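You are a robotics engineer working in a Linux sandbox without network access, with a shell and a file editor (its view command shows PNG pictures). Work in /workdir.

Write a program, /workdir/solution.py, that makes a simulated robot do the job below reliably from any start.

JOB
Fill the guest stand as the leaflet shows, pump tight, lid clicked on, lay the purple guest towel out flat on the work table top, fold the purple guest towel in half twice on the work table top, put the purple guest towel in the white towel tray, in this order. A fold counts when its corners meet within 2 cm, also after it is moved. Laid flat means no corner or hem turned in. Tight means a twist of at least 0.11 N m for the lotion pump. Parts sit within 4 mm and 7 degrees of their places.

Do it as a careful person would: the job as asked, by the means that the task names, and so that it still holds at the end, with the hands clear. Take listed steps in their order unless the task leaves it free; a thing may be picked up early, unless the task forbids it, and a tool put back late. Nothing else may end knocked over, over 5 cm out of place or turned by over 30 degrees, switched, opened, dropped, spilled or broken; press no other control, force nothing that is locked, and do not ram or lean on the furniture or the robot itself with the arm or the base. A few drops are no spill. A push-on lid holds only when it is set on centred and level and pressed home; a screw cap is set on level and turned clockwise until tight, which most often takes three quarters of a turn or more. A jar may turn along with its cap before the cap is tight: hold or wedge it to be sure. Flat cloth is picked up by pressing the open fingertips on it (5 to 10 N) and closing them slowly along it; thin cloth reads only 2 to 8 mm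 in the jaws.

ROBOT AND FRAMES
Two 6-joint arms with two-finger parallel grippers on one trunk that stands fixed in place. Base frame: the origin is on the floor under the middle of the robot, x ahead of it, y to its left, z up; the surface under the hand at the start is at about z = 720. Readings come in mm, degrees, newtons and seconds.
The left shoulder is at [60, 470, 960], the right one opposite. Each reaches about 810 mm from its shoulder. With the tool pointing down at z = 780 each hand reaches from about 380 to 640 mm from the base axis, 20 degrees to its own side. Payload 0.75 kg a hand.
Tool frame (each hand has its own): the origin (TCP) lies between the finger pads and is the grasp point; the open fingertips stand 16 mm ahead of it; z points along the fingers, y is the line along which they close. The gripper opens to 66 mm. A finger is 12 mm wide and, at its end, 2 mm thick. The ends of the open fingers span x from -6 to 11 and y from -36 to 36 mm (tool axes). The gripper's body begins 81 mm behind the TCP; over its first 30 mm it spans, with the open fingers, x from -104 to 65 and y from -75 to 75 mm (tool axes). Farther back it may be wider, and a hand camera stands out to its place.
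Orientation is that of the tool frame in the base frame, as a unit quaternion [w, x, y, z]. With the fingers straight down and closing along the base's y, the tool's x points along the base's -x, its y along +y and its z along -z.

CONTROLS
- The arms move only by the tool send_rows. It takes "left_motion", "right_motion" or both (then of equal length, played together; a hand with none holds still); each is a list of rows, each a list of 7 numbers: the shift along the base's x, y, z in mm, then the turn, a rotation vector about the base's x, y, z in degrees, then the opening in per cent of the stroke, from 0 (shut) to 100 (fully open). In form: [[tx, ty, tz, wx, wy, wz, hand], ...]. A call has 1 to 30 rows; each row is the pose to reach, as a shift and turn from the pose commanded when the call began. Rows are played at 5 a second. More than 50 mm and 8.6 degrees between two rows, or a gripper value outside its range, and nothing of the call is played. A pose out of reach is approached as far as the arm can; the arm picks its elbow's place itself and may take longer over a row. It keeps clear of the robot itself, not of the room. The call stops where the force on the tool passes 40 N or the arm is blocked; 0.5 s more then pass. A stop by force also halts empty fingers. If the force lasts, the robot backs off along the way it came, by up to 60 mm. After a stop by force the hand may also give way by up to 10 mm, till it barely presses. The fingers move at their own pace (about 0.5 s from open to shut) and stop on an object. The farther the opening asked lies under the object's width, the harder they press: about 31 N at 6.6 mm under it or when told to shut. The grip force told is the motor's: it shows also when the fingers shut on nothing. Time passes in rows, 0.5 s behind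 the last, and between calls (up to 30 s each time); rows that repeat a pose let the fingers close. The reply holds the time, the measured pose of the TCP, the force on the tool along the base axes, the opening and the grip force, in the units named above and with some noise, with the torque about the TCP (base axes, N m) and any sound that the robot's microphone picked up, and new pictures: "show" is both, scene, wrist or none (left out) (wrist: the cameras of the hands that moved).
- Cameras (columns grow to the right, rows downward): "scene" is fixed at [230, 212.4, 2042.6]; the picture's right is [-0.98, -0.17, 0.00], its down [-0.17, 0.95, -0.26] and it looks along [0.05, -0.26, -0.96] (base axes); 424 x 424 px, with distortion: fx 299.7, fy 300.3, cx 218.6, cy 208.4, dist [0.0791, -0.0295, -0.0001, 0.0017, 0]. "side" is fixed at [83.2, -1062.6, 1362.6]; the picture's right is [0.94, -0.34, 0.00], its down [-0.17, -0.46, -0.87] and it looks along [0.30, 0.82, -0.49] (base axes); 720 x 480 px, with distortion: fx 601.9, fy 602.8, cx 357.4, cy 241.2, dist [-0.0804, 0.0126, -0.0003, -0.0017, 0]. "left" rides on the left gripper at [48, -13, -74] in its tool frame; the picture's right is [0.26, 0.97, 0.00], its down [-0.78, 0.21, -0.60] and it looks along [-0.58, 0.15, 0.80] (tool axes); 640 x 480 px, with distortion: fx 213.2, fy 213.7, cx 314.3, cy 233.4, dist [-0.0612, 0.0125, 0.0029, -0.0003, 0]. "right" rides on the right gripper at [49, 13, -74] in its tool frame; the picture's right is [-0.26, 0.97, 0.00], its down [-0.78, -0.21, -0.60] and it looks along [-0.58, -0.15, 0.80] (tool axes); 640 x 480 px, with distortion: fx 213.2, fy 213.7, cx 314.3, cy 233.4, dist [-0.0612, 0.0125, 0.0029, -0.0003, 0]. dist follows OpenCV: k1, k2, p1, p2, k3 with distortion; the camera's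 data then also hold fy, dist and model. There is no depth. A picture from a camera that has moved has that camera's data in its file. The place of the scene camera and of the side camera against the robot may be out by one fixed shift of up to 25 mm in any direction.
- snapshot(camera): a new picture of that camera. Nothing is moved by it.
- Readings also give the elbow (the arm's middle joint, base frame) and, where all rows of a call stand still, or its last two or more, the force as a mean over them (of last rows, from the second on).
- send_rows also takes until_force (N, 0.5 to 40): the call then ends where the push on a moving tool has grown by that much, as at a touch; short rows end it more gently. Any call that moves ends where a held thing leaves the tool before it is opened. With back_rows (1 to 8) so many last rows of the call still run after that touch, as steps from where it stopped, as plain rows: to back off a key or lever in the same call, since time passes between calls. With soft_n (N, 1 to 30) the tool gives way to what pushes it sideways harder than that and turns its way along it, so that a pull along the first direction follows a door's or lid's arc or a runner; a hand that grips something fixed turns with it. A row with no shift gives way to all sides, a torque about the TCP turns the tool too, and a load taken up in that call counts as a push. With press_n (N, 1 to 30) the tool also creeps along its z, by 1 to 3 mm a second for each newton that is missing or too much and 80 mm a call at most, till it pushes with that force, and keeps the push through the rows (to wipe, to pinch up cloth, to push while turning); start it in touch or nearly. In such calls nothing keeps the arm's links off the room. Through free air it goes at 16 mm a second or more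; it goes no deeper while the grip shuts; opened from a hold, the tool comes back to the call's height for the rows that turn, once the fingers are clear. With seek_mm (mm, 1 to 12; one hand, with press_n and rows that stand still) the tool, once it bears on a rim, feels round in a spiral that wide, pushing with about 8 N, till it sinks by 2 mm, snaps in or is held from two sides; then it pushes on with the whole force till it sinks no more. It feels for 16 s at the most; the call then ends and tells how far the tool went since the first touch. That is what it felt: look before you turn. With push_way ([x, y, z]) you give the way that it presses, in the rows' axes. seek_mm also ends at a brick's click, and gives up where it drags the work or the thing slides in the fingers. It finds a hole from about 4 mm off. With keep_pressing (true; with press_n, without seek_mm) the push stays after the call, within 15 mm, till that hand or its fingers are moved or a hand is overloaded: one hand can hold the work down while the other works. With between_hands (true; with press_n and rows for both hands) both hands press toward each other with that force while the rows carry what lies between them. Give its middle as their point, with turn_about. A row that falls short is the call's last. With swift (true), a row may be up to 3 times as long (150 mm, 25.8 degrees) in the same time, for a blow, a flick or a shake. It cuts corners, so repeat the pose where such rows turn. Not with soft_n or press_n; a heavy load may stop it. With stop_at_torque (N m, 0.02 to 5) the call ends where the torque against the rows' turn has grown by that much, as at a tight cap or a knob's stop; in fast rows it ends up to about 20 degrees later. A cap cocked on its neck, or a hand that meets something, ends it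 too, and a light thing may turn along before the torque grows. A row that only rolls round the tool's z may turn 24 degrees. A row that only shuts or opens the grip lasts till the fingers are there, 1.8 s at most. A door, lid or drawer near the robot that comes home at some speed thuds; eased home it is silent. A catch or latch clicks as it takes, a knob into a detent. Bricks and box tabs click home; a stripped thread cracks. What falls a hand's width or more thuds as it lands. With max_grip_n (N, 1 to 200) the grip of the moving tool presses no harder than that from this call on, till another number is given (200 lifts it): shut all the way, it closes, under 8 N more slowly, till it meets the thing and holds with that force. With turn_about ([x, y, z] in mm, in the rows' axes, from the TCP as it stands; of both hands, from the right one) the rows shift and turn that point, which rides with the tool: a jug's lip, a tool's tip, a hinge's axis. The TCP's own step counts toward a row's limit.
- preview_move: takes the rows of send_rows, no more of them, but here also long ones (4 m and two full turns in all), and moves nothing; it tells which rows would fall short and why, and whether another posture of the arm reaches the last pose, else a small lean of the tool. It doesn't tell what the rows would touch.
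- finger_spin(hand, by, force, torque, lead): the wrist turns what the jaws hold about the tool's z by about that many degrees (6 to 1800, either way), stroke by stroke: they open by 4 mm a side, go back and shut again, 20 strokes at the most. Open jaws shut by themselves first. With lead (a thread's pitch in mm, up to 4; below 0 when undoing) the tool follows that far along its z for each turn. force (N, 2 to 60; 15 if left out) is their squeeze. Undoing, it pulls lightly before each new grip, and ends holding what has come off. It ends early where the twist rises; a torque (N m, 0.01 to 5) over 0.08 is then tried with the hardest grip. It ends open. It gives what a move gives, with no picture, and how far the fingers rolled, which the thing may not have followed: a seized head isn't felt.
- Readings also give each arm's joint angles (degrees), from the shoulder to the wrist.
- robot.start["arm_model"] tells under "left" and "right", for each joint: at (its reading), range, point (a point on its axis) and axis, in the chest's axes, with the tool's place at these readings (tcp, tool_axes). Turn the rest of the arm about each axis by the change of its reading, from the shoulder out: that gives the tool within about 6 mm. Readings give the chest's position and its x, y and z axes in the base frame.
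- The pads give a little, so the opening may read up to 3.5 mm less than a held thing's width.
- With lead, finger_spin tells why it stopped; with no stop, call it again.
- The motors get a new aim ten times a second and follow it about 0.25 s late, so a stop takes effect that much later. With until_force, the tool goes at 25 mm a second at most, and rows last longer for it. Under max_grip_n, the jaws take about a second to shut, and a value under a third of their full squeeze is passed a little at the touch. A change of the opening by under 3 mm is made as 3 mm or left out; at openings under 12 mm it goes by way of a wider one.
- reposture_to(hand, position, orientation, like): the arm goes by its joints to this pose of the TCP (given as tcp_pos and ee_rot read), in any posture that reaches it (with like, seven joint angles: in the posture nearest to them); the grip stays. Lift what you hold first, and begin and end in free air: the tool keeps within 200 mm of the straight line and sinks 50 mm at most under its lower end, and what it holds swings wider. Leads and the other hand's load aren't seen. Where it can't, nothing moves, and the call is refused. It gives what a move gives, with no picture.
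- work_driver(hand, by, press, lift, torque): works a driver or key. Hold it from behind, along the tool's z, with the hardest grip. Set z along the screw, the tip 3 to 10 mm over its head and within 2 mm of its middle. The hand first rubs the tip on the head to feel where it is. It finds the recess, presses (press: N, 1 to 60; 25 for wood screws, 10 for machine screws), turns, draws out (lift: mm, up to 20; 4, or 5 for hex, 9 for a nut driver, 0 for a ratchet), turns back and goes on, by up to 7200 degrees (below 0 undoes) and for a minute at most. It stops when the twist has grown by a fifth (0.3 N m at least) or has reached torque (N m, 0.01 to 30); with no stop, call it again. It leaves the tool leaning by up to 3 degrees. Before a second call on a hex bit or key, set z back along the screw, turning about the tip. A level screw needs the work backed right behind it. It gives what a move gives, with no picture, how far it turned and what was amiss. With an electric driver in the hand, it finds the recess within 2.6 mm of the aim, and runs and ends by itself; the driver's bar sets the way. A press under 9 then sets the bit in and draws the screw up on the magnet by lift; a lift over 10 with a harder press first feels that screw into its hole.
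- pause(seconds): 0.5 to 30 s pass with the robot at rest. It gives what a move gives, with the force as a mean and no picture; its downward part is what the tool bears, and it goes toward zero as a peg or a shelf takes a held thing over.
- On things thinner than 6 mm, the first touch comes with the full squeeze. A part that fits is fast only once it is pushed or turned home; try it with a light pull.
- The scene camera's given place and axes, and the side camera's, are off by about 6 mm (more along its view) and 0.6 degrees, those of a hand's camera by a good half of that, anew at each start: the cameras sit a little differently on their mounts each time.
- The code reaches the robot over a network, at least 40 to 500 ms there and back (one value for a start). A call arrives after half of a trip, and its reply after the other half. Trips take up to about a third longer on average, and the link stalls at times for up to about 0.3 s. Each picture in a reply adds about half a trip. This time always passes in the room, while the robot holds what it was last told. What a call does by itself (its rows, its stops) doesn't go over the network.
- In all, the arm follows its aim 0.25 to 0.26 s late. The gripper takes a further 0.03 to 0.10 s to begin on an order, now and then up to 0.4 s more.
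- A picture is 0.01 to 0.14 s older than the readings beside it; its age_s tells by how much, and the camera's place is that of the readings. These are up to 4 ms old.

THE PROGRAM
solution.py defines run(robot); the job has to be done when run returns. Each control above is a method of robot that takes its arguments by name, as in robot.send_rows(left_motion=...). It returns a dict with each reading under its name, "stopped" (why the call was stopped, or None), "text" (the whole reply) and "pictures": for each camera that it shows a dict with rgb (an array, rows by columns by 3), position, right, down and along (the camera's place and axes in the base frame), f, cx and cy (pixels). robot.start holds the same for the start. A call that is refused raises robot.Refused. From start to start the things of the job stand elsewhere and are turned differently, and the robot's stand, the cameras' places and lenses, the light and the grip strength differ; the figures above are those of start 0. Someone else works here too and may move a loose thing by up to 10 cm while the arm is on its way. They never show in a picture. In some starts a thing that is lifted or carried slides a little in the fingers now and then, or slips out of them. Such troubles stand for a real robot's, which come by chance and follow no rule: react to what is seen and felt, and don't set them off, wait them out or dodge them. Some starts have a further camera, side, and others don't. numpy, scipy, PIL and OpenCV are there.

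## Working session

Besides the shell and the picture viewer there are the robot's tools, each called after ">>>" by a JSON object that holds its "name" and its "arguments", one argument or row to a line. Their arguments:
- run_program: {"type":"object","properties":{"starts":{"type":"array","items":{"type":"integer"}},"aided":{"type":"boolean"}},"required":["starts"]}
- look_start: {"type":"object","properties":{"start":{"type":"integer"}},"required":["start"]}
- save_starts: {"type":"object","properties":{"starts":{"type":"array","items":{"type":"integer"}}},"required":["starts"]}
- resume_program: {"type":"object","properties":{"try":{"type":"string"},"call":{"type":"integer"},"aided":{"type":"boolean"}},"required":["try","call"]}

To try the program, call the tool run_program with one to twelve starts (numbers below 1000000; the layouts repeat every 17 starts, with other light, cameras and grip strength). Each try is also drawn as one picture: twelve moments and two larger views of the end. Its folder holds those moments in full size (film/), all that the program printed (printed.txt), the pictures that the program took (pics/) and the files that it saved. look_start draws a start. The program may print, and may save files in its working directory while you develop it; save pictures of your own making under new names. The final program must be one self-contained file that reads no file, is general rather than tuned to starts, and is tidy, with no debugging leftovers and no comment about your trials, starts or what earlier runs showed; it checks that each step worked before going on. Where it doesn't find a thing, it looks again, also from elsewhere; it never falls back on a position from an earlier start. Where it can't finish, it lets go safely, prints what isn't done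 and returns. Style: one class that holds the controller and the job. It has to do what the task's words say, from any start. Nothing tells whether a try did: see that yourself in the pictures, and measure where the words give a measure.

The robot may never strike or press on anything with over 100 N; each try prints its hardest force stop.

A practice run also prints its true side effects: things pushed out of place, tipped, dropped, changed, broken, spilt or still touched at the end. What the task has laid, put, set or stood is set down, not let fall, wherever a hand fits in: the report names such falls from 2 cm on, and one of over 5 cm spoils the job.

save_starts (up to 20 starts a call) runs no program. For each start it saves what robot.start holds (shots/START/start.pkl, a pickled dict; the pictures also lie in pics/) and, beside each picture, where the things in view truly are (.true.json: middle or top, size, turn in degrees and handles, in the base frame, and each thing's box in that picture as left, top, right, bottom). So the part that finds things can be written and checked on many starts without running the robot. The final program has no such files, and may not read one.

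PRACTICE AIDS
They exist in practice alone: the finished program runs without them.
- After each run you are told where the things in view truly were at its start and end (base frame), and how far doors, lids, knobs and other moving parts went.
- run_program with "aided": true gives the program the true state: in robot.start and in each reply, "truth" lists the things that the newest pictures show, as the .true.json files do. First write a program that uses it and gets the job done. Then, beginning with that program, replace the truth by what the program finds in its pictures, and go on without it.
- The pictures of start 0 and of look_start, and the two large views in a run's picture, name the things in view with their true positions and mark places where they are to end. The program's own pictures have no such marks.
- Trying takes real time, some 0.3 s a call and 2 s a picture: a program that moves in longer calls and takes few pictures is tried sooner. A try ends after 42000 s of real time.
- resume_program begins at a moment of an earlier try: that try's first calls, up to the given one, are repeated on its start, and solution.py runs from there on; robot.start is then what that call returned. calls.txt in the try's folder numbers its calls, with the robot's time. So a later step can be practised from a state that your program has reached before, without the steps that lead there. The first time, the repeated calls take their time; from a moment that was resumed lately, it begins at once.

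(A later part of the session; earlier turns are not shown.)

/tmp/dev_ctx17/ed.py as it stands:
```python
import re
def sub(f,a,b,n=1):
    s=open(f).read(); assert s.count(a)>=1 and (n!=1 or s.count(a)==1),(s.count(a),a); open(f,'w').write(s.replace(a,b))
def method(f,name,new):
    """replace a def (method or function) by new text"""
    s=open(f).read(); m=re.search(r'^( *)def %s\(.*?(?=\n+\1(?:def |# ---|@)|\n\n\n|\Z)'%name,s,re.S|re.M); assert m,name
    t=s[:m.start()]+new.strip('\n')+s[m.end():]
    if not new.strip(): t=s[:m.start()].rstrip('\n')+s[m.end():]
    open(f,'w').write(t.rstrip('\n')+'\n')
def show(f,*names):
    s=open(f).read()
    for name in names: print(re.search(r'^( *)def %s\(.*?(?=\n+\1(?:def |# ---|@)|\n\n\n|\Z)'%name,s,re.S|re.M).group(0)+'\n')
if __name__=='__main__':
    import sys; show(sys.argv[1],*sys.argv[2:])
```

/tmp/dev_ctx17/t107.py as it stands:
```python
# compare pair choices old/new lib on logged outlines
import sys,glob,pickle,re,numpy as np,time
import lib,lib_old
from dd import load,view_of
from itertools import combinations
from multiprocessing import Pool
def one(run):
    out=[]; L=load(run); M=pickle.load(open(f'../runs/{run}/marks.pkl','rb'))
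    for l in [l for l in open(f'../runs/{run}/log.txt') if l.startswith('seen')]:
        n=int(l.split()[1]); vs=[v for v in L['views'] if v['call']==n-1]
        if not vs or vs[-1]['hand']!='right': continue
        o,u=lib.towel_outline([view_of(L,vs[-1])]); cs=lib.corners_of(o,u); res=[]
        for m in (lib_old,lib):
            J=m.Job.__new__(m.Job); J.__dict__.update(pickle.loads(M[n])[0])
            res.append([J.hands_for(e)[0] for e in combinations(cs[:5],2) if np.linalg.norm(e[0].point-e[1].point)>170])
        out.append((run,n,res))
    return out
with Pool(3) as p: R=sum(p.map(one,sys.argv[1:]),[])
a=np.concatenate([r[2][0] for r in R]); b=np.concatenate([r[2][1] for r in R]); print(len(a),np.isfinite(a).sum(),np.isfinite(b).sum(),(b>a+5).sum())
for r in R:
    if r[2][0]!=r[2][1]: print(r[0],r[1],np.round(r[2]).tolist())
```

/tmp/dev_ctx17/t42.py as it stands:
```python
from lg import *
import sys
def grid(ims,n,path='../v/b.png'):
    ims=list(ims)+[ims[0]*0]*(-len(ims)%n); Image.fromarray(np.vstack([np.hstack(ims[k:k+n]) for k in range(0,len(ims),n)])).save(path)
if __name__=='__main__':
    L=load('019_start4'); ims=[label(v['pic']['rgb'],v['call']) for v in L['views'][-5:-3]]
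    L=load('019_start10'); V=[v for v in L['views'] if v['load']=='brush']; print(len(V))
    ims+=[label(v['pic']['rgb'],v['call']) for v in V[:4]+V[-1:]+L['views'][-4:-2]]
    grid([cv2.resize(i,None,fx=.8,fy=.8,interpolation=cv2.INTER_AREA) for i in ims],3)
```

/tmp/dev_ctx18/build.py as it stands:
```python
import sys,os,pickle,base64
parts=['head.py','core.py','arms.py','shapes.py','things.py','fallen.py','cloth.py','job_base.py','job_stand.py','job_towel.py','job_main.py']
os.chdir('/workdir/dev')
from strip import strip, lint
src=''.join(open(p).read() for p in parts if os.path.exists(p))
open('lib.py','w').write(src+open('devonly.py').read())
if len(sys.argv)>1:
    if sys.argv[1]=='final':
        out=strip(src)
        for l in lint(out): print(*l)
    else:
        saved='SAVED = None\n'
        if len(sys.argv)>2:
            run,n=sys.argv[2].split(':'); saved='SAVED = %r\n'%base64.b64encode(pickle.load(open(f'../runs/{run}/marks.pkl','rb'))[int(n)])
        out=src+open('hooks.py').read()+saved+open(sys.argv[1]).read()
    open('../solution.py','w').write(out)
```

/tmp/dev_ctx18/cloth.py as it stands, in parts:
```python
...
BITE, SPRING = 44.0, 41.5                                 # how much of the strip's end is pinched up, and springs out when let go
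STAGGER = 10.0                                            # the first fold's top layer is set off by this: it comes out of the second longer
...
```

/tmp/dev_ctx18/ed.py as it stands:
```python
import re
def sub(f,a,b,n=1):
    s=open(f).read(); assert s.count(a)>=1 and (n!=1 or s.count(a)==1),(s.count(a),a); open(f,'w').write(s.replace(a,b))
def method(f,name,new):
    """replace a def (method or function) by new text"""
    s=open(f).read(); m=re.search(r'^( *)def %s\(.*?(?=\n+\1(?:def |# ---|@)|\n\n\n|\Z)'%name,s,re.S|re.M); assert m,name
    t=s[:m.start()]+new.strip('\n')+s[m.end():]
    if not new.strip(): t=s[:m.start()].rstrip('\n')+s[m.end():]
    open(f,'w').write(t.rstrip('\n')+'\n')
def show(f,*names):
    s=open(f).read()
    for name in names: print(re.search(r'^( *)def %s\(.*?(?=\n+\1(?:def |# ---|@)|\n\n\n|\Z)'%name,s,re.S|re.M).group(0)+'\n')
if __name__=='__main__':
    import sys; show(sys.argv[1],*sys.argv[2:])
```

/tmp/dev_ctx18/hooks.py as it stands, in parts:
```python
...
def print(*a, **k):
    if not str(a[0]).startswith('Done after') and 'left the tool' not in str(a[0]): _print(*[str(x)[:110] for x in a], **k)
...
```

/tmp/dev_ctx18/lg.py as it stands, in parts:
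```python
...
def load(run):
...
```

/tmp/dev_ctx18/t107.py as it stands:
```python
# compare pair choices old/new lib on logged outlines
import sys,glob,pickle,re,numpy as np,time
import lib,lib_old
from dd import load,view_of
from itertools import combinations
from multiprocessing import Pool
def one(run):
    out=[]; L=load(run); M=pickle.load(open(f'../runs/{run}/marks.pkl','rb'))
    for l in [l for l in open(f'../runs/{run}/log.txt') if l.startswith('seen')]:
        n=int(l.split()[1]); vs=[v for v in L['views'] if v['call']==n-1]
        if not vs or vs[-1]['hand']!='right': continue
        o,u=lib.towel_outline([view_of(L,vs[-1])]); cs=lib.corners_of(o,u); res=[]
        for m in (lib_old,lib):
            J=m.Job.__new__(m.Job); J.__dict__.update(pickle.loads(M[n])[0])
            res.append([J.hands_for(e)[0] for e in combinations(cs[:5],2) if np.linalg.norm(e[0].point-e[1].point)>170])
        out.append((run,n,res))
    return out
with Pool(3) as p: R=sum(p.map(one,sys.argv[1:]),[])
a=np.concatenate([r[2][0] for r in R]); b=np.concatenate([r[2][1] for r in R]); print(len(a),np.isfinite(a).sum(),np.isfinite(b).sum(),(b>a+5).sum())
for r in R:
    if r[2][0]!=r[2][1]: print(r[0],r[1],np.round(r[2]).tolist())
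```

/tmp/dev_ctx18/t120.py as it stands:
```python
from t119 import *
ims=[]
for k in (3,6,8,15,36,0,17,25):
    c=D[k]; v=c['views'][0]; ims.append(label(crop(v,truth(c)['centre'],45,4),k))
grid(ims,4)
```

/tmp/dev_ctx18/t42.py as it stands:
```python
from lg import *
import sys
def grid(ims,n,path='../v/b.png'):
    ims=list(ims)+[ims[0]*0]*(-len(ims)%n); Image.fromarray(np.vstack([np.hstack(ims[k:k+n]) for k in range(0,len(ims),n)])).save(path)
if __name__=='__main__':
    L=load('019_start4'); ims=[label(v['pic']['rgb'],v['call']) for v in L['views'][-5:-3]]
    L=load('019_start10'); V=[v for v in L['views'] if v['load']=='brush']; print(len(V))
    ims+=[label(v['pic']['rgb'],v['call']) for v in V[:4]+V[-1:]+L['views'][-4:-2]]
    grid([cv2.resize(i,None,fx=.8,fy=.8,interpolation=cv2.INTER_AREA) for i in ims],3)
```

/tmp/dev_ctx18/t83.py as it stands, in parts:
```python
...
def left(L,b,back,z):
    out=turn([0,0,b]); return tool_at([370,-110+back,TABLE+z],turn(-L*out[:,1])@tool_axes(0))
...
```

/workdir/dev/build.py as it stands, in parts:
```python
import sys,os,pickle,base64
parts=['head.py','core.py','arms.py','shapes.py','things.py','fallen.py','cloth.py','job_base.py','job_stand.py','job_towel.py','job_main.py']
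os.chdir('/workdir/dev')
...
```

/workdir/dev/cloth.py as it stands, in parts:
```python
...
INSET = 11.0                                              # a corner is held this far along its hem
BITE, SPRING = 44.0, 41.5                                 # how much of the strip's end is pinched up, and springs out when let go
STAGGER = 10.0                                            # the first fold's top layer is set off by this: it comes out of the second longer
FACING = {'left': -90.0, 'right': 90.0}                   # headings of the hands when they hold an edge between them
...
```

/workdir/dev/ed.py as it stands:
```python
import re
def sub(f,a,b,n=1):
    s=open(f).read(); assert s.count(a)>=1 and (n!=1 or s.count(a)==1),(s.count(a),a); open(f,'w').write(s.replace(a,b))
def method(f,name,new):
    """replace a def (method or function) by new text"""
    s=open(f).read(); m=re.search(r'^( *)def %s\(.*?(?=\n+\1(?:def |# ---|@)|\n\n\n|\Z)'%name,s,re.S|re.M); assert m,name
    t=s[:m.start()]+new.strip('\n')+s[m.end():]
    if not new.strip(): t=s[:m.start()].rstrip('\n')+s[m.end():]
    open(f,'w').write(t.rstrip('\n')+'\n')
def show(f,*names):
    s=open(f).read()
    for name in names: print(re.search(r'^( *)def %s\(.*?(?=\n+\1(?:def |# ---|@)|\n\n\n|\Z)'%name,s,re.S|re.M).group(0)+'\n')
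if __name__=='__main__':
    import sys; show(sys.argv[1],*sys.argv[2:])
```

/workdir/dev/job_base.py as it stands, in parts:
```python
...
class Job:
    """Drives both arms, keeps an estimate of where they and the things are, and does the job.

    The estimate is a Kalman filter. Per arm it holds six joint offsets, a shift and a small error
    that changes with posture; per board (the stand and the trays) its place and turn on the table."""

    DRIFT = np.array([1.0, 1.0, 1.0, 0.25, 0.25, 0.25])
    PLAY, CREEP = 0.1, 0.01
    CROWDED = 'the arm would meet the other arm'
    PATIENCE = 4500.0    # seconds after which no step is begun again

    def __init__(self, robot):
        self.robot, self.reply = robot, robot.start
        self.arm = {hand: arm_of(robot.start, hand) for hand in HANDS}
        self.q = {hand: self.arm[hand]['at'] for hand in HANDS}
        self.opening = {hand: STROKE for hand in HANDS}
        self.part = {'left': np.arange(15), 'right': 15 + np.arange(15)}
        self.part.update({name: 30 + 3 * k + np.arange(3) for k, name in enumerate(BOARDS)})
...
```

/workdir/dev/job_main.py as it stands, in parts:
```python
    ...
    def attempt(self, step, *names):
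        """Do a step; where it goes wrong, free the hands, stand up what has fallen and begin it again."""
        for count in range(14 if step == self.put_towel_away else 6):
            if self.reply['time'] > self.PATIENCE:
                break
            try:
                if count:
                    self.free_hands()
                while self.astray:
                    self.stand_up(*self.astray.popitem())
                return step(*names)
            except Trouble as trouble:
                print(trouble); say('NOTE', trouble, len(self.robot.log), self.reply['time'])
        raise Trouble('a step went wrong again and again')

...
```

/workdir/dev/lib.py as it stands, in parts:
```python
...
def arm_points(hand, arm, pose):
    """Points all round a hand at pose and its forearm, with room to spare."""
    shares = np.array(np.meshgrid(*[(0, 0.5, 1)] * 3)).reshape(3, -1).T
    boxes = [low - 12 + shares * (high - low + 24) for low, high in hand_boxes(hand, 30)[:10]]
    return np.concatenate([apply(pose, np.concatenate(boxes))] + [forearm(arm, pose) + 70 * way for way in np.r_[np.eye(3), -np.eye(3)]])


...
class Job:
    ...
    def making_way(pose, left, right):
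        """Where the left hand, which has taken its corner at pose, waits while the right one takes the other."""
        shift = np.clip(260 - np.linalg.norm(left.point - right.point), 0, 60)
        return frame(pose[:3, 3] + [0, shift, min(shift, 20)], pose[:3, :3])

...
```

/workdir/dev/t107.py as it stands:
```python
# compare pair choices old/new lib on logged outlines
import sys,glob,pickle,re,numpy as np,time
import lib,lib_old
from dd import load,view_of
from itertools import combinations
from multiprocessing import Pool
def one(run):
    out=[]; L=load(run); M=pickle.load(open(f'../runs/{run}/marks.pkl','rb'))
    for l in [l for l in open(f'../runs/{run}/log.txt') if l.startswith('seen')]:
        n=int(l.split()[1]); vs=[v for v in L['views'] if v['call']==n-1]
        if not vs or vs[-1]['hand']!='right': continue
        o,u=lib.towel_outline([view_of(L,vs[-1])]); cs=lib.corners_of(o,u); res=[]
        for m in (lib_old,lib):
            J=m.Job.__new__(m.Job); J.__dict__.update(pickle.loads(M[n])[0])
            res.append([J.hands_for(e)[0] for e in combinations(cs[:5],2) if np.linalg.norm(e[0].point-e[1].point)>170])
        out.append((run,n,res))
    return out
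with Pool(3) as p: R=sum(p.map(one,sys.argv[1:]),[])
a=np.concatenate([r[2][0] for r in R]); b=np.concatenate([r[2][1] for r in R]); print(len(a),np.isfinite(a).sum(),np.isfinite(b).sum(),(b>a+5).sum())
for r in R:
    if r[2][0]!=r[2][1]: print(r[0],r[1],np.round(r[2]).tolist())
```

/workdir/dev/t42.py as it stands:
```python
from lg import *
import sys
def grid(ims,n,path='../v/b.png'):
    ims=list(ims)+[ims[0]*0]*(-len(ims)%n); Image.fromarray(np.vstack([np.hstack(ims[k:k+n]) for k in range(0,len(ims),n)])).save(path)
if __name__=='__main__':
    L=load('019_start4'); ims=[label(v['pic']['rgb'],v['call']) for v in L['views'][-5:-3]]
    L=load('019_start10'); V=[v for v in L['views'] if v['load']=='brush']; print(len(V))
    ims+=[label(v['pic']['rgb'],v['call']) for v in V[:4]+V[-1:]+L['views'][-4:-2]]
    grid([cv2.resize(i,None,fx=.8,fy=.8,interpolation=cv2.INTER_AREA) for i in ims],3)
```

```bash
cd /workdir/dev; cat dry.py; grep -n "def other_arm" -A8 job_base.py; grep -n "def hand_boxes" -A25 *.py | grep -v "^lib" | head -50; ls ../runs | tail -40 | tr '\n' ' '; ls ../runs/066_start215; python t125.py
```

```text
"""kinematic dry run of the stand steps: python dry.py starts..."""
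from lg import *
import lib,sys,time,os; VERB=os.environ.get('V','').split()
lib.say=lambda *a:None; lib.rel=lambda *a:''; lib.extra=lambda r:''; lib.TRAIL[:]=0; lib.TRAIL_SPREAD[:]=0
lib.fit_round=lambda thing,view,pose,spread,*a,**k:(pose,np.eye(6),1.0); lib.tint_share=lambda *a:1
np.set_printoptions(suppress=True,precision=0,linewidth=200)
class Mock:
    class Refused(Exception): pass
    def __init__(s,start):
        s.start=start; s.r=dict(start); s.arm={h:arm_of(start,h) for h in HANDS}; s.q={h:s.arm[h]['at'] for h in HANDS}; s.log=[]; s.trace=[]; s.width=0; s.turned=0; s.t=0
    def reply(s,stopped=None,text=''):
        r=dict(s.r); r['stopped']=stopped; r['text']=text; r['pictures']={}; s.log.append(1); r['time']=s.t
        for h in HANDS:
            T=arm_pose(s.arm[h],s.q[h])[0]; x,y,z,w=Rotation.from_matrix(T[:3,:3]).as_quat(); r[h+'_tcp_pos']=list(T[:3,3]); r[h+'_ee_rot']=[w,x,y,z]; r[h+'_joint angles']=list(np.insert(s.q[h],2,0))
        return r
    def pause(s,**k): return s.reply()
    def send_rows(s,**k):
        J=s.J
        for h in HANDS:
            m=k.get(h+'_motion')
            if m is None: continue
            assert 1<=len(m)<=30 and all(0<=a[6]<=100 for a in m); T0=arm_pose(s.arm[h],s.q[h])[0]; last=T0
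            for a in m:
                T=nudged(T0,np.array(a[:6])); d=offset(T,last); assert np.linalg.norm(d[:3])<=50 and np.linalg.norm(d[3:])<=8.6,d; last=T
                s.q[h],room=arm_joints(s.arm[h],T,s.q[h])
                if h=='right': s.trace.append([*s.q[h],room,J.room(h,T,max(a[6]*.66,s.width if J.load else 0),J.obstacles(s.skip)),np.degrees(np.arccos(-T[2,2].clip(-1,1))),*T[:3,3],heading_of(T)])
            s.r[h+'_opening']=max(m[-1][6]*.66,s.width)
        s.t+=len(k.get('left_motion') or k['right_motion'])/5+.8
        return s.reply(*(('sank','heard: snap') if 'seek_mm' in k else ()))
def dry(st,shift={},stop=None):
    J0,T=shot(st); m=Mock(J0.robot.start); J=m.J=J0; J.robot=m
    for b in ('stand','blue tray'):
        t=T[NAMES[b]]; J.state[J.part[b]]=np.add([*t['centre'][:2],t['yaw']+90],shift.get(b,0)); J.known.add(b)
    for n in ('mug','flask','pump','pot','dish','lid','soap'):
        t=T[NAMES[n]]; J.note(n,np.array([*t['centre'][:2],t['foot_top_z'][0]])+shift.get(n,0))
    J.note('socket', apply(J.board('stand'), SOCKET * [1, 1, 0])); J.note('holder', J.where('pump') - [0, 0, PUMP_FOOT])
    t=T[NAMES['brush']]; lying=frame([*t['centre'][:2],740],turn([0,0,t['yaw']-90])@turn([0,90,0]))@frame([0,0,-77])
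    J.look=lambda h:SimpleNamespace(covered=None); J.find_brush=lambda:(J.look_down('right',J.board('blue tray')[:3,3],220) and lying,np.eye(6))
    def search(n,v,p,s): J.note(n,p); return True
    J.search=search; lib.nozzle_votes=lambda *a:1.0*(np.abs(BEARINGS-176)<3); B=iter([-60,-90,-90]); lib.fit_brush_head=lambda *a:(np.zeros(2),next(B),1)
    lower=J.lower
    def low(foot,heading,*a): return lower(foot,heading,*a)
    J.bear_down=lambda *a,**k:None
    def screw():
        mid=J.bearing('right',J.where('flask')); h=J.take_head(mid+158)[0]; J.twist(h,h-mid+158); J.let_go()
    out=[]; pick,pb=J.pick,J.brush_grasp
    def pk(n,*a): m.width=THINGS[n].grip[0]-1.5; m.skip=m.skip+[n]; return pick(n,*a)
    def bg(*a): m.width=10.5; return pb(*a)
    J.pick,J.brush_grasp=pk,bg
    for nm,w,skip,f,*a in (('mug',49.5,['mug'],J.seat,'mug'),('flask',40.5,['flask'],J.seat,'flask'),('pump',25,['pump','holder','flask'],J.set_pump),('screw',15.5,['pump','flask'],screw),('park',11.5,['lid'],J.park,'lid'),('brush',10.5,['brush'],J.stand_brush),('brist',5,['brush'],J.face_bristles),('pot',44.5,['pot'],J.seat,'pot'),('dish',56.5,['dish'],J.seat,'dish'),('lid',11.5,['lid','pot'],J.close_pot),('soap',41.5,['soap','dish'],J.lay_soap)):
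        m.trace=[]; m.width=w; m.skip=skip; t0=time.process_time(); s0=m.t
        if nm==stop: return J
        try: f(*a)
        except Trouble as e: out.append(f'{nm} FAIL {e}'); J.load=None; break
        tr=np.array(m.trace); bad=[f'{k}{v:.0f}' for k,v,b in (('p',tr[:,4].min(),tr[:,4].min()<18),('j4=',np.abs(tr[:,3]).max(),np.abs(tr[:,3]).max()>50),('lim',tr[:,6].min(),tr[:,6].min()<3),('clr',tr[:,7].min(),tr[:,7].min()<3),('L',tr[-1,8],tr[-1,8]>4),('cpu',time.process_time()-t0,time.process_time()-t0>6)) if b]
        if VERB and nm in VERB: print(' ',nm,'minp',tr[tr[:,4].argmin()],'\n     minclr',tr[tr[:,7].argmin()])
        if bad: out.append(nm+':'+','.join(bad))
    print(st,round(m.t),' | '.join(out),flush=True)
if __name__=='__main__':
    for st in sys.argv[1:] or range(17): dry(int(st))
--
--
things.py:205:def hand_boxes(hand, opening):
things.py-206-    """Boxes, as lowest and highest corners in the tool frame, that hold the fingers, the body and the cameras."""
things.py-207-    side = 1 if hand == 'right' else -1
things.py-208-    boxes = [((-32, -76, -112), (32, 76, -79)), ((-106, -25, -140), (0, 25, -79)), ((-40, -40, -220), (40, 40, -112)),
things.py-209-             ((25, 13 * side - 17, -110), (67, 13 * side + 17, -60))]
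things.py-210-    for back, front, inner, outer, low, high in ((-6, 11, 0, 4.5, 8, 16), (-9, 12, 0, 8.5, 0, 8), (-14, 16, 1.5, 17, -20, 0),
things.py-211-                                                 (-23, 22, 3.5, 27, -45, -20), (-27, 27, 6, 29, -66, -45), (-27, 27, 0, 42, -80, -66)):
things.py-212-        boxes += [((back, opening / 2 + inner, low), (front, opening / 2 + outer, high)),
things.py-213-                  ((back, -opening / 2 - outer, low), (front, -opening / 2 - inner, high))]
things.py-214-    return np.array(boxes, float)
things.py-215-
things.py-216-
things.py-217-def surface_of(cylinders):
things.py-218-    """Points on upright cylinders (x, y, radius, foot, top)."""
things.py-219-    rings = [ring((x, y, z), radius, 16)[:, 0] for x, y, radius, foot, top in cylinders
things.py-220-             for z in np.linspace(foot, top, int(2 + (top - foot) / 12))]
things.py-221-    return np.concatenate(rings + [ring((x, y, top), radius / 2, 6)[:, 0] for x, y, radius, _, top in cylinders])
things.py-222-
things.py-223-
things.py-224-def lowest_of(boxes, pose):
things.py-225-    return (boxes * pose[2, :3]).min(1).sum(1).min() + pose[2, 3]
things.py-226-
things.py-227-
things.py-228-def room_between(boxes, pose, points):
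things.py-229-    """The least distance from the points, and from the table, to boxes that are given in the frame pose."""
things.py-230-    local = apply(inverse(pose), points)[:, None]
063_start16 063_start2 063_start3 063_start4 063_start6 063_start7 064_start17 064_start18 064_start19 064_start20 064_start21 064_start23 064_start24 064_start27 064_start29 064_start30 064_start32 064_start33 065_start17 065_start19 065_start20 065_start21 065_start22 065_start25 065_start26 065_start28 065_start29 065_start31 066_start212 066_start213 066_start214 066_start215 066_start216 066_start217 066_start218 066_start219 066_start220 066_start221 066_start222 066_start223 calls.txt
film
film.png
pics
printed.txt
solution.py
055_start46 272 TOUCH room/forearm L,R [ 15. 111.   5.  67.] axes 188 l [254. 111. 774.] h-43 t2 r [466.   8. 742.] h-165 t20 Rwrist in L [-182.   21. -158.] Lwrist in R [ -93. -140. -285.]
055_start50 2 would room/forearm L,R [ -5.  55. -10.  63.] axes 126 l [ 351.   20. 1002.] h-0 t2 r [ 295. -128. 1009.] h29 t9 Rwrist in L [  39. -119. -207.] Lwrist in R [ -91.   85. -213.]
057_start75 303 TOUCH room/forearm L,R [  7.  77. -14.  80.] axes 150 l [336.  32. 772.] h-9 t7 r [ 282. -128.  785.] h39 t15 Rwrist in L [ -20. -148. -191.] Lwrist in R [ -95.  115. -218.]
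057_start78 317 TOUCH room/forearm L,R [ 7. 88. -1. 90.] axes 159 l [358.  20. 769.] h-3 t7 r [ 303. -152.  791.] h34 t17 Rwrist in L [  -2. -159. -196.] Lwrist in R [ -93.  128. -217.]
058_start79 289 TOUCH room/forearm L,R [  3. 143.  -3.  78.] axes 200 l [335. 145. 763.] h-41 t2 r [484.   6. 747.] h31 t21 Rwrist in L [-185.  -70. -175.] Lwrist in R [ -15.  198. -219.]
058_start80 255 would room/forearm L,R [ -1.  87. -12.  36.] axes 147 l [368.  56. 772.] h-19 t3 r [552. -48. 741.] h8 t31 Rwrist in L [-114.  -72. -143.] Lwrist in R [  28.  111. -291.]
058_start90 255 TOUCH room/forearm L,R [ -7. 124.  12.  81.] axes 188 l [276.  27. 775.] h-35 t2 r [497. -56. 741.] h-169 t10 Rwrist in L [-198.   34. -171.] Lwrist in R [-153. -116. -264.]
```

```bash
cd /workdir/dev; python build.py; cp lib.py lib_old.py; grep -n "def other_arm" -A6 lib.py
cat > /tmp/p19.py <<'E'
from ed import *
sub('arms.py','boxes = [low - 12 + shares * (high - low + 24) for','boxes = [low - 22 + shares * (high - low + 44) for')
sub('job_towel.py','shift = np.clip(260 - np.linalg.norm(left.point - right.point), 0, 60)','shift = np.clip(290 - np.linalg.norm(left.point - right.point), 0, 75)')
E
PYTHONPATH=. python /tmp/p19.py; python build.py; cmp ../solution.py ../final_v2.py; ls ../runs/058_start79 ../runs/057_start75; ls -d ../runs/05[5-9]* ../runs/06[0-6]* | tr '\n' ' '
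```

```text
1342:    def other_arm(self, hand):
1343-        return arm_points(OTHER[hand], self.arm[OTHER[hand]], self.pose(OTHER[hand]))
1344-
1345-    def travel(self, hand, goal, opening=None, **options):
1346-        """Go up, across and down to goal, no higher than is needed to clear everything."""
1347-        start, points = self.pose(hand), np.r_[self.obstacles(), self.other_arm(hand)]
1348-        size, lowest, ways = max(self.gap(hand), opening or 0), min(start[2, 3], goal[2, 3]), []
../runs/057_start75:
calls.txt
film
film.png
log.pkl
log.txt
marks.pkl
pics
printed.txt
solution.py

../runs/058_start79:
calls.txt
film
film.png
log.pkl
log.txt
marks.pkl
pics
printed.txt
solution.py
../runs/055_start46 ../runs/055_start47 ../runs/055_start48 ../runs/055_start49 ../runs/055_start50 ../runs/055_start51 ../runs/055_start52 ../runs/055_start53 ../runs/055_start54 ../runs/055_start57 ../runs/055_start58 ../runs/055_start61 ../runs/056_start62 ../runs/056_start63 ../runs/056_start64 ../runs/056_start65 ../runs/056_start66 ../runs/056_start67 ../runs/056_start68 ../runs/056_start69 ../runs/056_start70 ../runs/056_start71 ../runs/056_start72 ../runs/056_start73 ../runs/057_start55 ../runs/057_start56 ../runs/057_start59 ../runs/057_start60 ../runs/057_start74 ../runs/057_start75 ../runs/057_start76 ../runs/057_start77 ../runs/057_start78 ../runs/057_start81 ../runs/057_start82 ../runs/057_start83 ../runs/058_start59 ../runs/058_start79 ../runs/058_start80 ../runs/058_start84 ../runs/058_start85 ../runs/058_start86 ../runs/058_start87 ../runs/058_start88 ../runs/058_start89 ../runs/058_start90 ../runs/058_start91 ../runs/058_start92 ../runs/059_start100 ../runs/059_start101 ../runs/059_start102 ../runs/059_start103 ../runs/059_start104 ../runs/059_start93 ../runs/059_start94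 ../runs/059_start95 ../runs/059_start96 ../runs/059_start97 ../runs/059_start98 ../runs/059_start99 ../runs/060_start200 ../runs/060_start201 ../runs/060_start202 ../runs/060_start203 ../runs/060_start204 ../runs/060_start205 ../runs/060_start206 ../runs/060_start207 ../runs/060_start208 ../runs/060_start209 ../runs/060_start210 ../runs/060_start211 ../runs/061_start105 ../runs/061_start106 ../runs/061_start107 ../runs/061_start108 ../runs/061_start109 ../runs/061_start110 ../runs/061_start111 ../runs/061_start112 ../runs/061_start113 ../runs/061_start115 ../runs/061_start200 ../runs/061_start208 ../runs/062_start1 ../runs/062_start10 ../runs/062_start12 ../runs/062_start13 ../runs/062_start14 ../runs/062_start16 ../runs/062_start2 ../runs/062_start3 ../runs/062_start4 ../runs/062_start6 ../runs/062_start7 ../runs/062_start8 ../runs/063_start0 ../runs/063_start1 ../runs/063_start10 ../runs/063_start12 ../runs/063_start13 ../runs/063_start15 ../runs/063_start16 ../runs/063_start2 ../runs/063_start3 ../runs/063_start4 ../runs/063_start6 ../runs/063_start7 ../runs/064_start17 ../runs/064_start18 ../runs/064_start19 ../runs/064_start20 ../runs/064_start21 ../runs/064_start23 ../runs/064_start24 ../runs/064_start27 ../runs/064_start29 ../runs/064_start30 ../runs/064_start32 ../runs/064_start33 ../runs/065_start17 ../runs/065_start19 ../runs/065_start20 ../runs/065_start21 ../runs/065_start22 ../runs/065_start25 ../runs/065_start26 ../runs/065_start28 ../runs/065_start29 ../runs/065_start31 ../runs/066_start212 ../runs/066_start213 ../runs/066_start214 ../runs/066_start215 ../runs/066_start216 ../runs/066_start217 ../runs/066_start218 ../runs/066_start219 ../runs/066_start220 ../runs/066_start221 ../runs/066_start222 ../runs/066_start223 
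```

```bash
cd /workdir/dev; sed -i 's/Pool(3)/Pool(2)/' t107.py; time timeout 560 python t107.py $(cd ../runs; ls -d 059_start* 061_start1*) 2>&1 | tail -80 | cut -c1-170
```

```text
Traceback (most recent call last):
  File "/workdir/dev/t107.py", line 19, in <module>
    a=np.concatenate([r[2][0] for r in R]); b=np.concatenate([r[2][1] for r in R]); print(len(a),np.isfinite(a).sum(),np.isfinite(b).sum(),(b>a+5).sum())
ValueError: need at least one array to concatenate
real	0m15.140s
user	0m20.547s
sys	0m1.120s
```

```bash
cd /workdir/dev; cat dd.py; for r in 057_start75 058_start79 059_start93 061_start105; do echo $r; grep -c '^seen' ../runs/$r/log.txt; grep '^seen' ../runs/$r/log.txt | head -2 | cut -c1-200; ls ../runs/$r/pics | wc -l; done; python - <<'E'
from dd import *
for r in ('057_start75','059_start93'):
    L=load(r); print(len(L['views']),[(v['call'],v['hand']) for v in L['views']][-12:])
E
```

```text
from t42 import *
import re,io,os
np.set_printoptions(suppress=True,linewidth=200,precision=1)
def runs(*ns):
    for n in ns:
        for f in sorted(glob.glob(f'../data/{n}*.pkl')): yield (f[8:11]+':'+f[17:-4],*pickle.load(open(f,'rb')))
def V(v):
    pic=dict(v['pic'],rgb=np.array(Image.open(io.BytesIO(v['png'])).convert('RGB'))); m=finger_mask(pic,v['mount'],v['gap']); cam=v['pose']@v['mount']; col=table_colour(pic,cam,m)
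    return SimpleNamespace(pic=pic,cam=cam,lab=lab_image(pic['rgb']),hidden=m,covered=m,hand=v['hand'],tint=tint_of(pic['rgb'],v['table'] if col is None else col),c=v['c'],tips=apply(v['pose'],TIP),call=v['call'],pose=v['pose'])
def at(D,hand,call): return V([v for v in D if v['hand']==hand and v['call']<=call][-1])
def after(D,hand,call): return V([v for v in D if v['hand']==hand and v['call']>call][0])
def callof(l): return int(re.search(r'(\d+) \(\d+\)',l).group(1))
def cof(l): return np.array(eval(re.findall(r'\) (\[\[.*?\]\])',l)[0]),float)
def folds1(T):
    for i,l in enumerate(T):
        if l.startswith('NOTE deep'):
            dn=[x for x in T[i:i+12] if x.startswith('down')]
            if not dn: continue
            t0=[x for x in T[:i] if x.startswith('top')][-1]; t1=[x for x in T[i:] if x.startswith('top')][0]; t=cof(t0); k=np.argsort(-t[:,2]); top,bot=k[:2],k[2:]
            top=top[np.argsort(t[top,1])]; bot=bot[np.argsort(t[bot,1])]
            yield i,[bot[0],top[0],top[1],bot[1]],callof(t0),callof(t1),callof(dn[0]),[float(v) for v in re.findall(r'-?[\d.]+',l)]
057_start75
12
seen 9 (9) [[394, 19, 724], [469, -93, 723], [394, -180, 723], [606, -42, 723]] 0.3 778.0 gap 66.1 66.1
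seen 43 (43) [[279, 101, 732], [475, -141, 723], [283, -262, 743], [521, -16, 730]] 0.44 760.0 gap 65.5 63.9
376
058_start79
22
seen 247 (247) [[294, 19, 724], [369, -93, 723], [294, -180, 723], [506, -42, 723]] 0.3 778.0 gap 66.0 65.7
seen 280 (280) [[273, 124, 723], [498, -134, 723], [272, -237, 723], [498, 9, 729]] 0.48 755.0 gap 66.0 63.8
880
059_start93
0
186
061_start105
0
194
74 [(287, 'left'), (288, 'left'), (289, 'left'), (290, 'left'), (291, 'left'), (296, 'left'), (297, 'left'), (300, 'right'), (301, 'left'), (307, 'left'), (316, 'left'), (319, 'left')]
84 [(197, 'right'), (198, 'right'), (199, 'right'), (202, 'right'), (206, 'right'), (207, 'right'), (208, 'right'), (209, 'right'), (214, 'right'), (215, 'right'), (220, 'right'), (221, 'right')]
```

```bash
cd /workdir/dev; time timeout 575 python t107.py $(cd ../runs; ls -d 057_start* 058_start*) > /tmp/t107.out 2>&1; head -70 /tmp/t107.out | cut -c1-170; wc -l /tmp/t107.out
```

```text
554 474 477 1
057_start56 73 [[inf, 29.0, 30.0, 29.0, 30.0, 33.0], [inf, 29.0, 30.0, 29.0, 30.0, 32.0]]
057_start60 253 [[30.0, 30.0, 30.0, 31.0], [30.0, 30.0, 30.0, 31.0]]
057_start75 9 [[inf, inf, 31.0], [33.0, inf, 31.0]]
057_start83 415 [[51.0, inf, 77.0, 31.0, 30.0, 30.0, 32.0], [51.0, inf, 102.0, 31.0, 30.0, 30.0, 32.0]]
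058_start88 404 [[30.0, 30.0, 54.0], [30.0, 30.0, 34.0]]
058_start89 314 [[32.0, 33.0, 33.0, 53.0, inf, 30.0, 32.0, 32.0], [32.0, 33.0, 33.0, 33.0, inf, 30.0, 32.0, 32.0]]
058_start91 242 [[inf, 31.0, 31.0, 31.0, 33.0, inf], [inf, 31.0, 31.0, 31.0, 33.0, 33.0]]
058_start92 235 [[inf, 31.0, inf], [inf, 31.0, 33.0]]
9 /tmp/t107.out
real	1m20.546s
user	2m16.602s
sys	0m3.582s
```

```bash
cd /workdir/dev; python ed.py job_base.py travel way_round room glide move; grep -n "other_arm\|arm_points" job_*.py
```

```text
job_stand.py:146:    def other_arm(self, hand):
job_stand.py:147:        return arm_points(OTHER[hand], self.arm[OTHER[hand]], self.pose(OTHER[hand]))
job_stand.py:151:        start, points = self.pose(hand), np.r_[self.obstacles(), self.other_arm(hand)]
job_towel.py:133:            other = self.other_arm(hand)
job_towel.py:197:                taken = [arm_points('left', self.arm['left'], lifted(self.making_way(first, left, right), up)) for up in (-85, -30, 20)]Traceback (most recent call last):
  File "/workdir/dev/ed.py", line 14, in <module>
    import sys; show(sys.argv[1],*sys.argv[2:])
                ~~~~^^^^^^^^^^^^^^^^^^^^^^^^^^^
  File "/workdir/dev/ed.py", line 12, in show
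    for name in names: print(re.search(r'^( *)def %s\(.*?(?=\n+\1(?:def |# ---|@)|\n\n\n|\Z)'%name,s,re.S|re.M).group(0)+'\n')
                             ^^^^^^^^^^^^^^^^^^^^^^^^^^^^^^^^^^^^^^^^^^^^^^^^^^^^^^^^^^^^^^^^^^^^^^^^^^^^^^^^^^^^^^^^
AttributeError: 'NoneType' object has no attribute 'group'
```

```bash
cd /workdir/dev; cat t122.py | head -50; echo ....; cat t123.py | head -50
```

```text
import glob,re,sys,numpy as np
from t120 import layers
rows=[]
for r in sys.argv[1:]:
    for f in sorted(glob.glob('../runs/%s*/log.txt'%r)):
        last=strip=down=None
        for l in open(f):
            m=re.search(r'\(\d+\) (\[\[.*?\]\])',l)
            if m: last=np.array(eval(m[1]),float)
            if l.startswith('NOTE deep'): down=None
            if l.startswith('down') and down is None: down=last
            if l.startswith('  strip'): strip=last
            if l.startswith('FOLDED') and strip is not None:
                b=last[:,2].argmin(); o=[b,3-b,b^2,b^1]; s=strip[o]
                u=s[0,:2]-s[3,:2]; lb=np.linalg.norm(u); u/=lb; v=np.array([u[1],-u[0]])
                dr,dl=s[1]-s[0],s[2]-s[3]; F=layers(last)
                if abs(F[:6]).max()<30: rows.append([int(r),lb,np.linalg.norm((s[1]-s[2])[:2]),dr[:2]@u,dl[:2]@u,dr[:2]@v,dl[:2]@v,dr[2],dl[2],F[0],F[1]-F[2],F[3],F[4]-F[5],F[2]])
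A=np.array(rows); N='lb lt Ru Lu Rv Lv Rz Lz F21u F34u F21v F34v F4u'.split()
print(N)
for r in sorted(set(A[:,0])): print(int(r),(A[:,0]==r).sum(),A[A[:,0]==r,1:].mean(0))
print('sd',A[:,1:].std(0))
for a,b in (('Ru','F21u'),('Lu','F34u'),('Rv','F21v'),('Lv','F34v'),('Lu','F4u'),('Lz','F34u')):
    x,y=A[:,1+N.index(a)],A[:,1+N.index(b)]; p=np.polyfit(x,y,1); print(a,b,p.round(2),(y-np.polyval(p,x)).std().round(1))
print('fold1 xy>20:',(np.hypot(A[:,3],A[:,5])>20).mean().round(2),(np.hypot(A[:,4],A[:,6])>20).mean().round(2))
....
import glob,re,numpy as np
from t120 import layers,YAW
S={'054':(33,10),'055':(33,8),'056':(38,9),'057':(43,10),'058':(43,10)}
F=[];D=[]
for r,(sp,st) in S.items():
    for f in sorted(glob.glob('../runs/%s*/log.txt'%r)):
        s=int(f.split('start')[1].split('/')[0])
        for l in open(f):
            m=re.match(r'(FOLDED|TRAY) SPREAD (\S+) (\d+) \S+ (\[\[.*?\]\])',l)
            if not m: continue
            if m[1]=='FOLDED': last=layers(eval(m[4])); F.append((sp,st,last))
            elif s%17 in YAW and r!='055': D.append(layers(eval(m[4]),YAW[s%17]+90)-last)
def spread(x,k=2):
    P=np.vstack([np.zeros(3),x.reshape(3,3).T])[:,:k]; return np.linalg.norm(P[:,None]-P,axis=-1).max()
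print(len(F),len(D),np.mean(D,0))
for slope in (0.7,1.0):
  for st in (8,10,12,14):
    o=[]
    for sp in (31,33,35,37,39,41.5):
        a=[];b=[]
        for s0,t0,x in F:
            x=x.copy(); x[1:3]+=slope*(s0-sp); x[0]+=0.9*(st-t0); x[1]-=0.8*(st-t0)
            for d in D:
                ok=spread(x)<17 and spread(x+d)<17; a.append(ok)
                if ok: b.append(spread(x+d,3)<=20)
        o.append('%g: %.2f/%.2f'%(sp,np.mean(a),np.mean(b)))
    print(slope,st,'  '.join(o))
```

```bash
cd /workdir/dev; sed -n 120,175p job_stand.py; python t123.py
```

```text
    def obstacles(self, skip=()):
        points = [[(PEDESTAL[0] - back, y, z) for y in range(-650, 650, 20)
                   for back, z in ((0, PEDESTAL[1]), (0, PEDESTAL[1] - 25), (25, PEDESTAL[1]), (50, PEDESTAL[1]))]]
        if self.cylinders(skip):
            points.append(surface_of(self.cylinders(skip)))
        return np.concatenate(points + [self.top_of(board) for board in ('stand', 'white tray') if board in self.known])

    def top_of(self, board, step=20.0):
        """Points all over a board, at the height of its top or rim."""
        a, b, z = BOARDS[board]
        x, y = np.meshgrid(*[np.linspace(-half, half, int(2 + 2 * half / step)) for half in (a, b)])
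        return apply(self.board(board), np.c_[x.ravel(), y.ravel(), np.full(x.size, z)])

    def room(self, hand, pose, opening, points, with_load=False):
        """The least distance of the hand, and of its load if asked, from the points."""
        points = points[np.linalg.norm(points - pose[:3, 3], axis=1) < 240]
        if not len(points):
            return 100.0
        room = room_between(hand_boxes(hand, opening), pose, points)
        if with_load and hand == 'right' and self.load:
            local = apply(inverse(pose @ self.in_hand), points)
            radius, length = BULK[self.load]
            beyond = np.c_[np.hypot(local[:, 0], local[:, 1]) - radius, -local[:, 2], local[:, 2] - length]
            room = min(room, np.linalg.norm(beyond.clip(0), axis=1).min())
        return room

    def other_arm(self, hand):
        return arm_points(OTHER[hand], self.arm[OTHER[hand]], self.pose(OTHER[hand]))

    def travel(self, hand, goal, opening=None, **options):
        """Go up, across and down to goal, no higher than is needed to clear everything."""
        start, points = self.pose(hand), np.r_[self.obstacles(), self.other_arm(hand)]
        size, lowest, ways = max(self.gap(hand), opening or 0), min(start[2, 3], goal[2, 3]), []
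        for height in np.arange(lowest, max(lowest + 1, 1060), 8.0):
            way = self.way_round(hand, *[lifted(pose, max(0, height - pose[2, 3])) for pose in (start, goal)])
            ways.append((min(min(self.room(hand, pose, size, points, True), pose[2, 3] - lowest + 12) for pose in way), way))
            if ways[-1][0] > 9:
                break
        stopped = self.move(hand, max(ways, key=lambda way: round(way[0]))[1] + [goal], opening, **options)
        if stopped:
            away = -70 * turn([0, 0, self.bearing(hand, self.tips(hand))])[:, 0] if stopped == self.CROWDED else [0, 0, 30]
            self.move(hand, frame(away) @ self.pose(hand), until_force=20)
            raise Trouble(f'the {hand} arm was stopped: {stopped}')

    def way_round(self, hand, start, goal):
        """Poses from start, about where the hand is, to goal, along which the joints turn evenly and so stay in range."""
        first, last = (within_range(self.arm[hand], q) for q, _ in (self.joints_for(hand, start), self.joints_at(hand, goal)))
        return [self.pose(hand, q) for q in np.linspace(first, last, int(2 + np.abs((last - first) / [2, 2, 3, 6, 4, 9]).max()))]

    def roomiest(self, poses, opening, skip, rise=60.0, squeeze=0.0):
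        """Of (cost, pose) pairs for the right hand, the reachable pose with most room, at and above it; it may lack squeeze at worst."""
        points = self.obstacles(skip)
        rooms = [min(self.room('right', lifted(pose, up), opening, points) for up in (0, 15, 30)) for _, pose in poses]
        order = np.argsort([cost - min(room, 14) for room, (cost, _) in zip(rooms, poses)])
        for least, margin in ((np.clip(max(rooms, default=0) - 2, 0, 4), 9), (0, 3), (-squeeze, 3)):
            for k in order:
74 34 [-2.1 -2.2 -3.5 -0.9 -1.2  0.6 -0.1 -0.2 -0.9]
0.7 8 31: 0.39/0.15  33: 0.41/0.16  35: 0.42/0.16  37: 0.42/0.16  39: 0.43/0.15  41.5: 0.41/0.14
0.7 10 31: 0.44/0.17  33: 0.45/0.18  35: 0.45/0.17  37: 0.45/0.16  39: 0.44/0.15  41.5: 0.40/0.14
0.7 12 31: 0.47/0.20  33: 0.48/0.20  35: 0.48/0.18  37: 0.46/0.17  39: 0.42/0.17  41.5: 0.39/0.15
0.7 14 31: 0.48/0.21  33: 0.48/0.20  35: 0.45/0.19  37: 0.42/0.18  39: 0.39/0.18  41.5: 0.32/0.17
1.0 8 31: 0.32/0.16  33: 0.40/0.17  35: 0.42/0.16  37: 0.44/0.15  39: 0.43/0.15  41.5: 0.40/0.13
1.0 10 31: 0.41/0.18  33: 0.44/0.17  35: 0.46/0.18  37: 0.46/0.17  39: 0.44/0.15  41.5: 0.38/0.13
1.0 12 31: 0.46/0.19  33: 0.48/0.21  35: 0.48/0.20  37: 0.46/0.18  39: 0.42/0.16  41.5: 0.36/0.15
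1.0 14 31: 0.48/0.22  33: 0.49/0.21  35: 0.47/0.20  37: 0.44/0.18  39: 0.39/0.17  41.5: 0.30/0.15
```

```bash
cd /workdir/dev; cat > /tmp/p19b.py <<'E'
from ed import *
sub('cloth.py','BITE, SPRING = 44.0, 41.5 ','BITE, SPRING = 44.0, 35.5 ')
sub('cloth.py','STAGGER = 10.0 ','STAGGER = 11.0 ')
sub('job_base.py','PATIENCE = 4500.0','PATIENCE = 9000.0')
sub('job_main.py','range(14 if step','range(25 if step')
E
PYTHONPATH=. python /tmp/p19b.py; python build.py final; python dry.py 0 1 13; python dry2.py 0 1 2>&1 | tail -30; diff ../solution.py ../final_v2.py; cp ../solution.py ../final_v3.py
```

```text
unused top []
unused methods ['__init__']
unknown attrs []
fit_mount unused ['c']
0 340 brush:j4=85 | pot:L8 | dish:clr-1 | lid:L7
1 345 brush:j4=85 | pot:L8 | dish:clr-1 | lid:L7
13 345 brush:j4=73 | pot:L8 | dish:clr-2 | lid:L7 | soap:p17
0 [254. -70.] 32.55764119219941 361.99797511332486
NOTE deep [-6. -7.]
NOTE aside [0. 0.] 7
NOTE h 122
NOTE slid 0
NOTE slid 0
NOTE short 0
NOTE layers 2 7 54
True
NOTE stowed [178. 144.] [ 79.  95. 720.]
NOTE layers 2 7 84
{'left': array([494.,  30.]), 'right': array([ 294., -160.])} 32.55764119219941
ok 434.0 6.305764538
1 [254. -60.] 32.55764119219941 362.002226626533
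NOTE deep [-6. -7.]
NOTE aside [0. 0.] 7
NOTE h 122
NOTE slid 0
NOTE slid 0
NOTE short 0
NOTE layers 2 7 54
True
NOTE stowed [178. 144.] [ 74.  90. 720.]
NOTE layers 2 7 84
{'left': array([494.,  40.]), 'right': array([ 294., -150.])} 32.55764119219941
ok 432.59999999999997 6.384593749
290c290
<     boxes = [low - 22 + shares * (high - low + 44) for low, high in hand_boxes(hand, 30)[:10]]
---
>     boxes = [low - 12 + shares * (high - low + 24) for low, high in hand_boxes(hand, 30)[:10]]
747,748c747,748
< BITE, SPRING = 44.0, 35.5                                 # how much of the strip's end is pinched up, and springs out when let go
< STAGGER = 11.0                                            # the first fold's top layer is set off by this: it comes out of the second longer
---
> BITE, SPRING = 44.0, 41.5                                 # how much of the strip's end is pinched up, and springs out when let go
> STAGGER = 10.0                                            # the first fold's top layer is set off by this: it comes out of the second longer
925c925
<     PATIENCE = 9000.0    # seconds after which no step is begun again
---
>     PATIENCE = 4500.0    # seconds after which no step is begun again
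2165c2165
<         shift = np.clip(290 - np.linalg.norm(left.point - right.point), 0, 75)
---
>         shift = np.clip(260 - np.linalg.norm(left.point - right.point), 0, 60)
2556c2556
<         for count in range(25 if step == self.put_towel_away else 6):
---
>         for count in range(14 if step == self.put_towel_away else 6):
```

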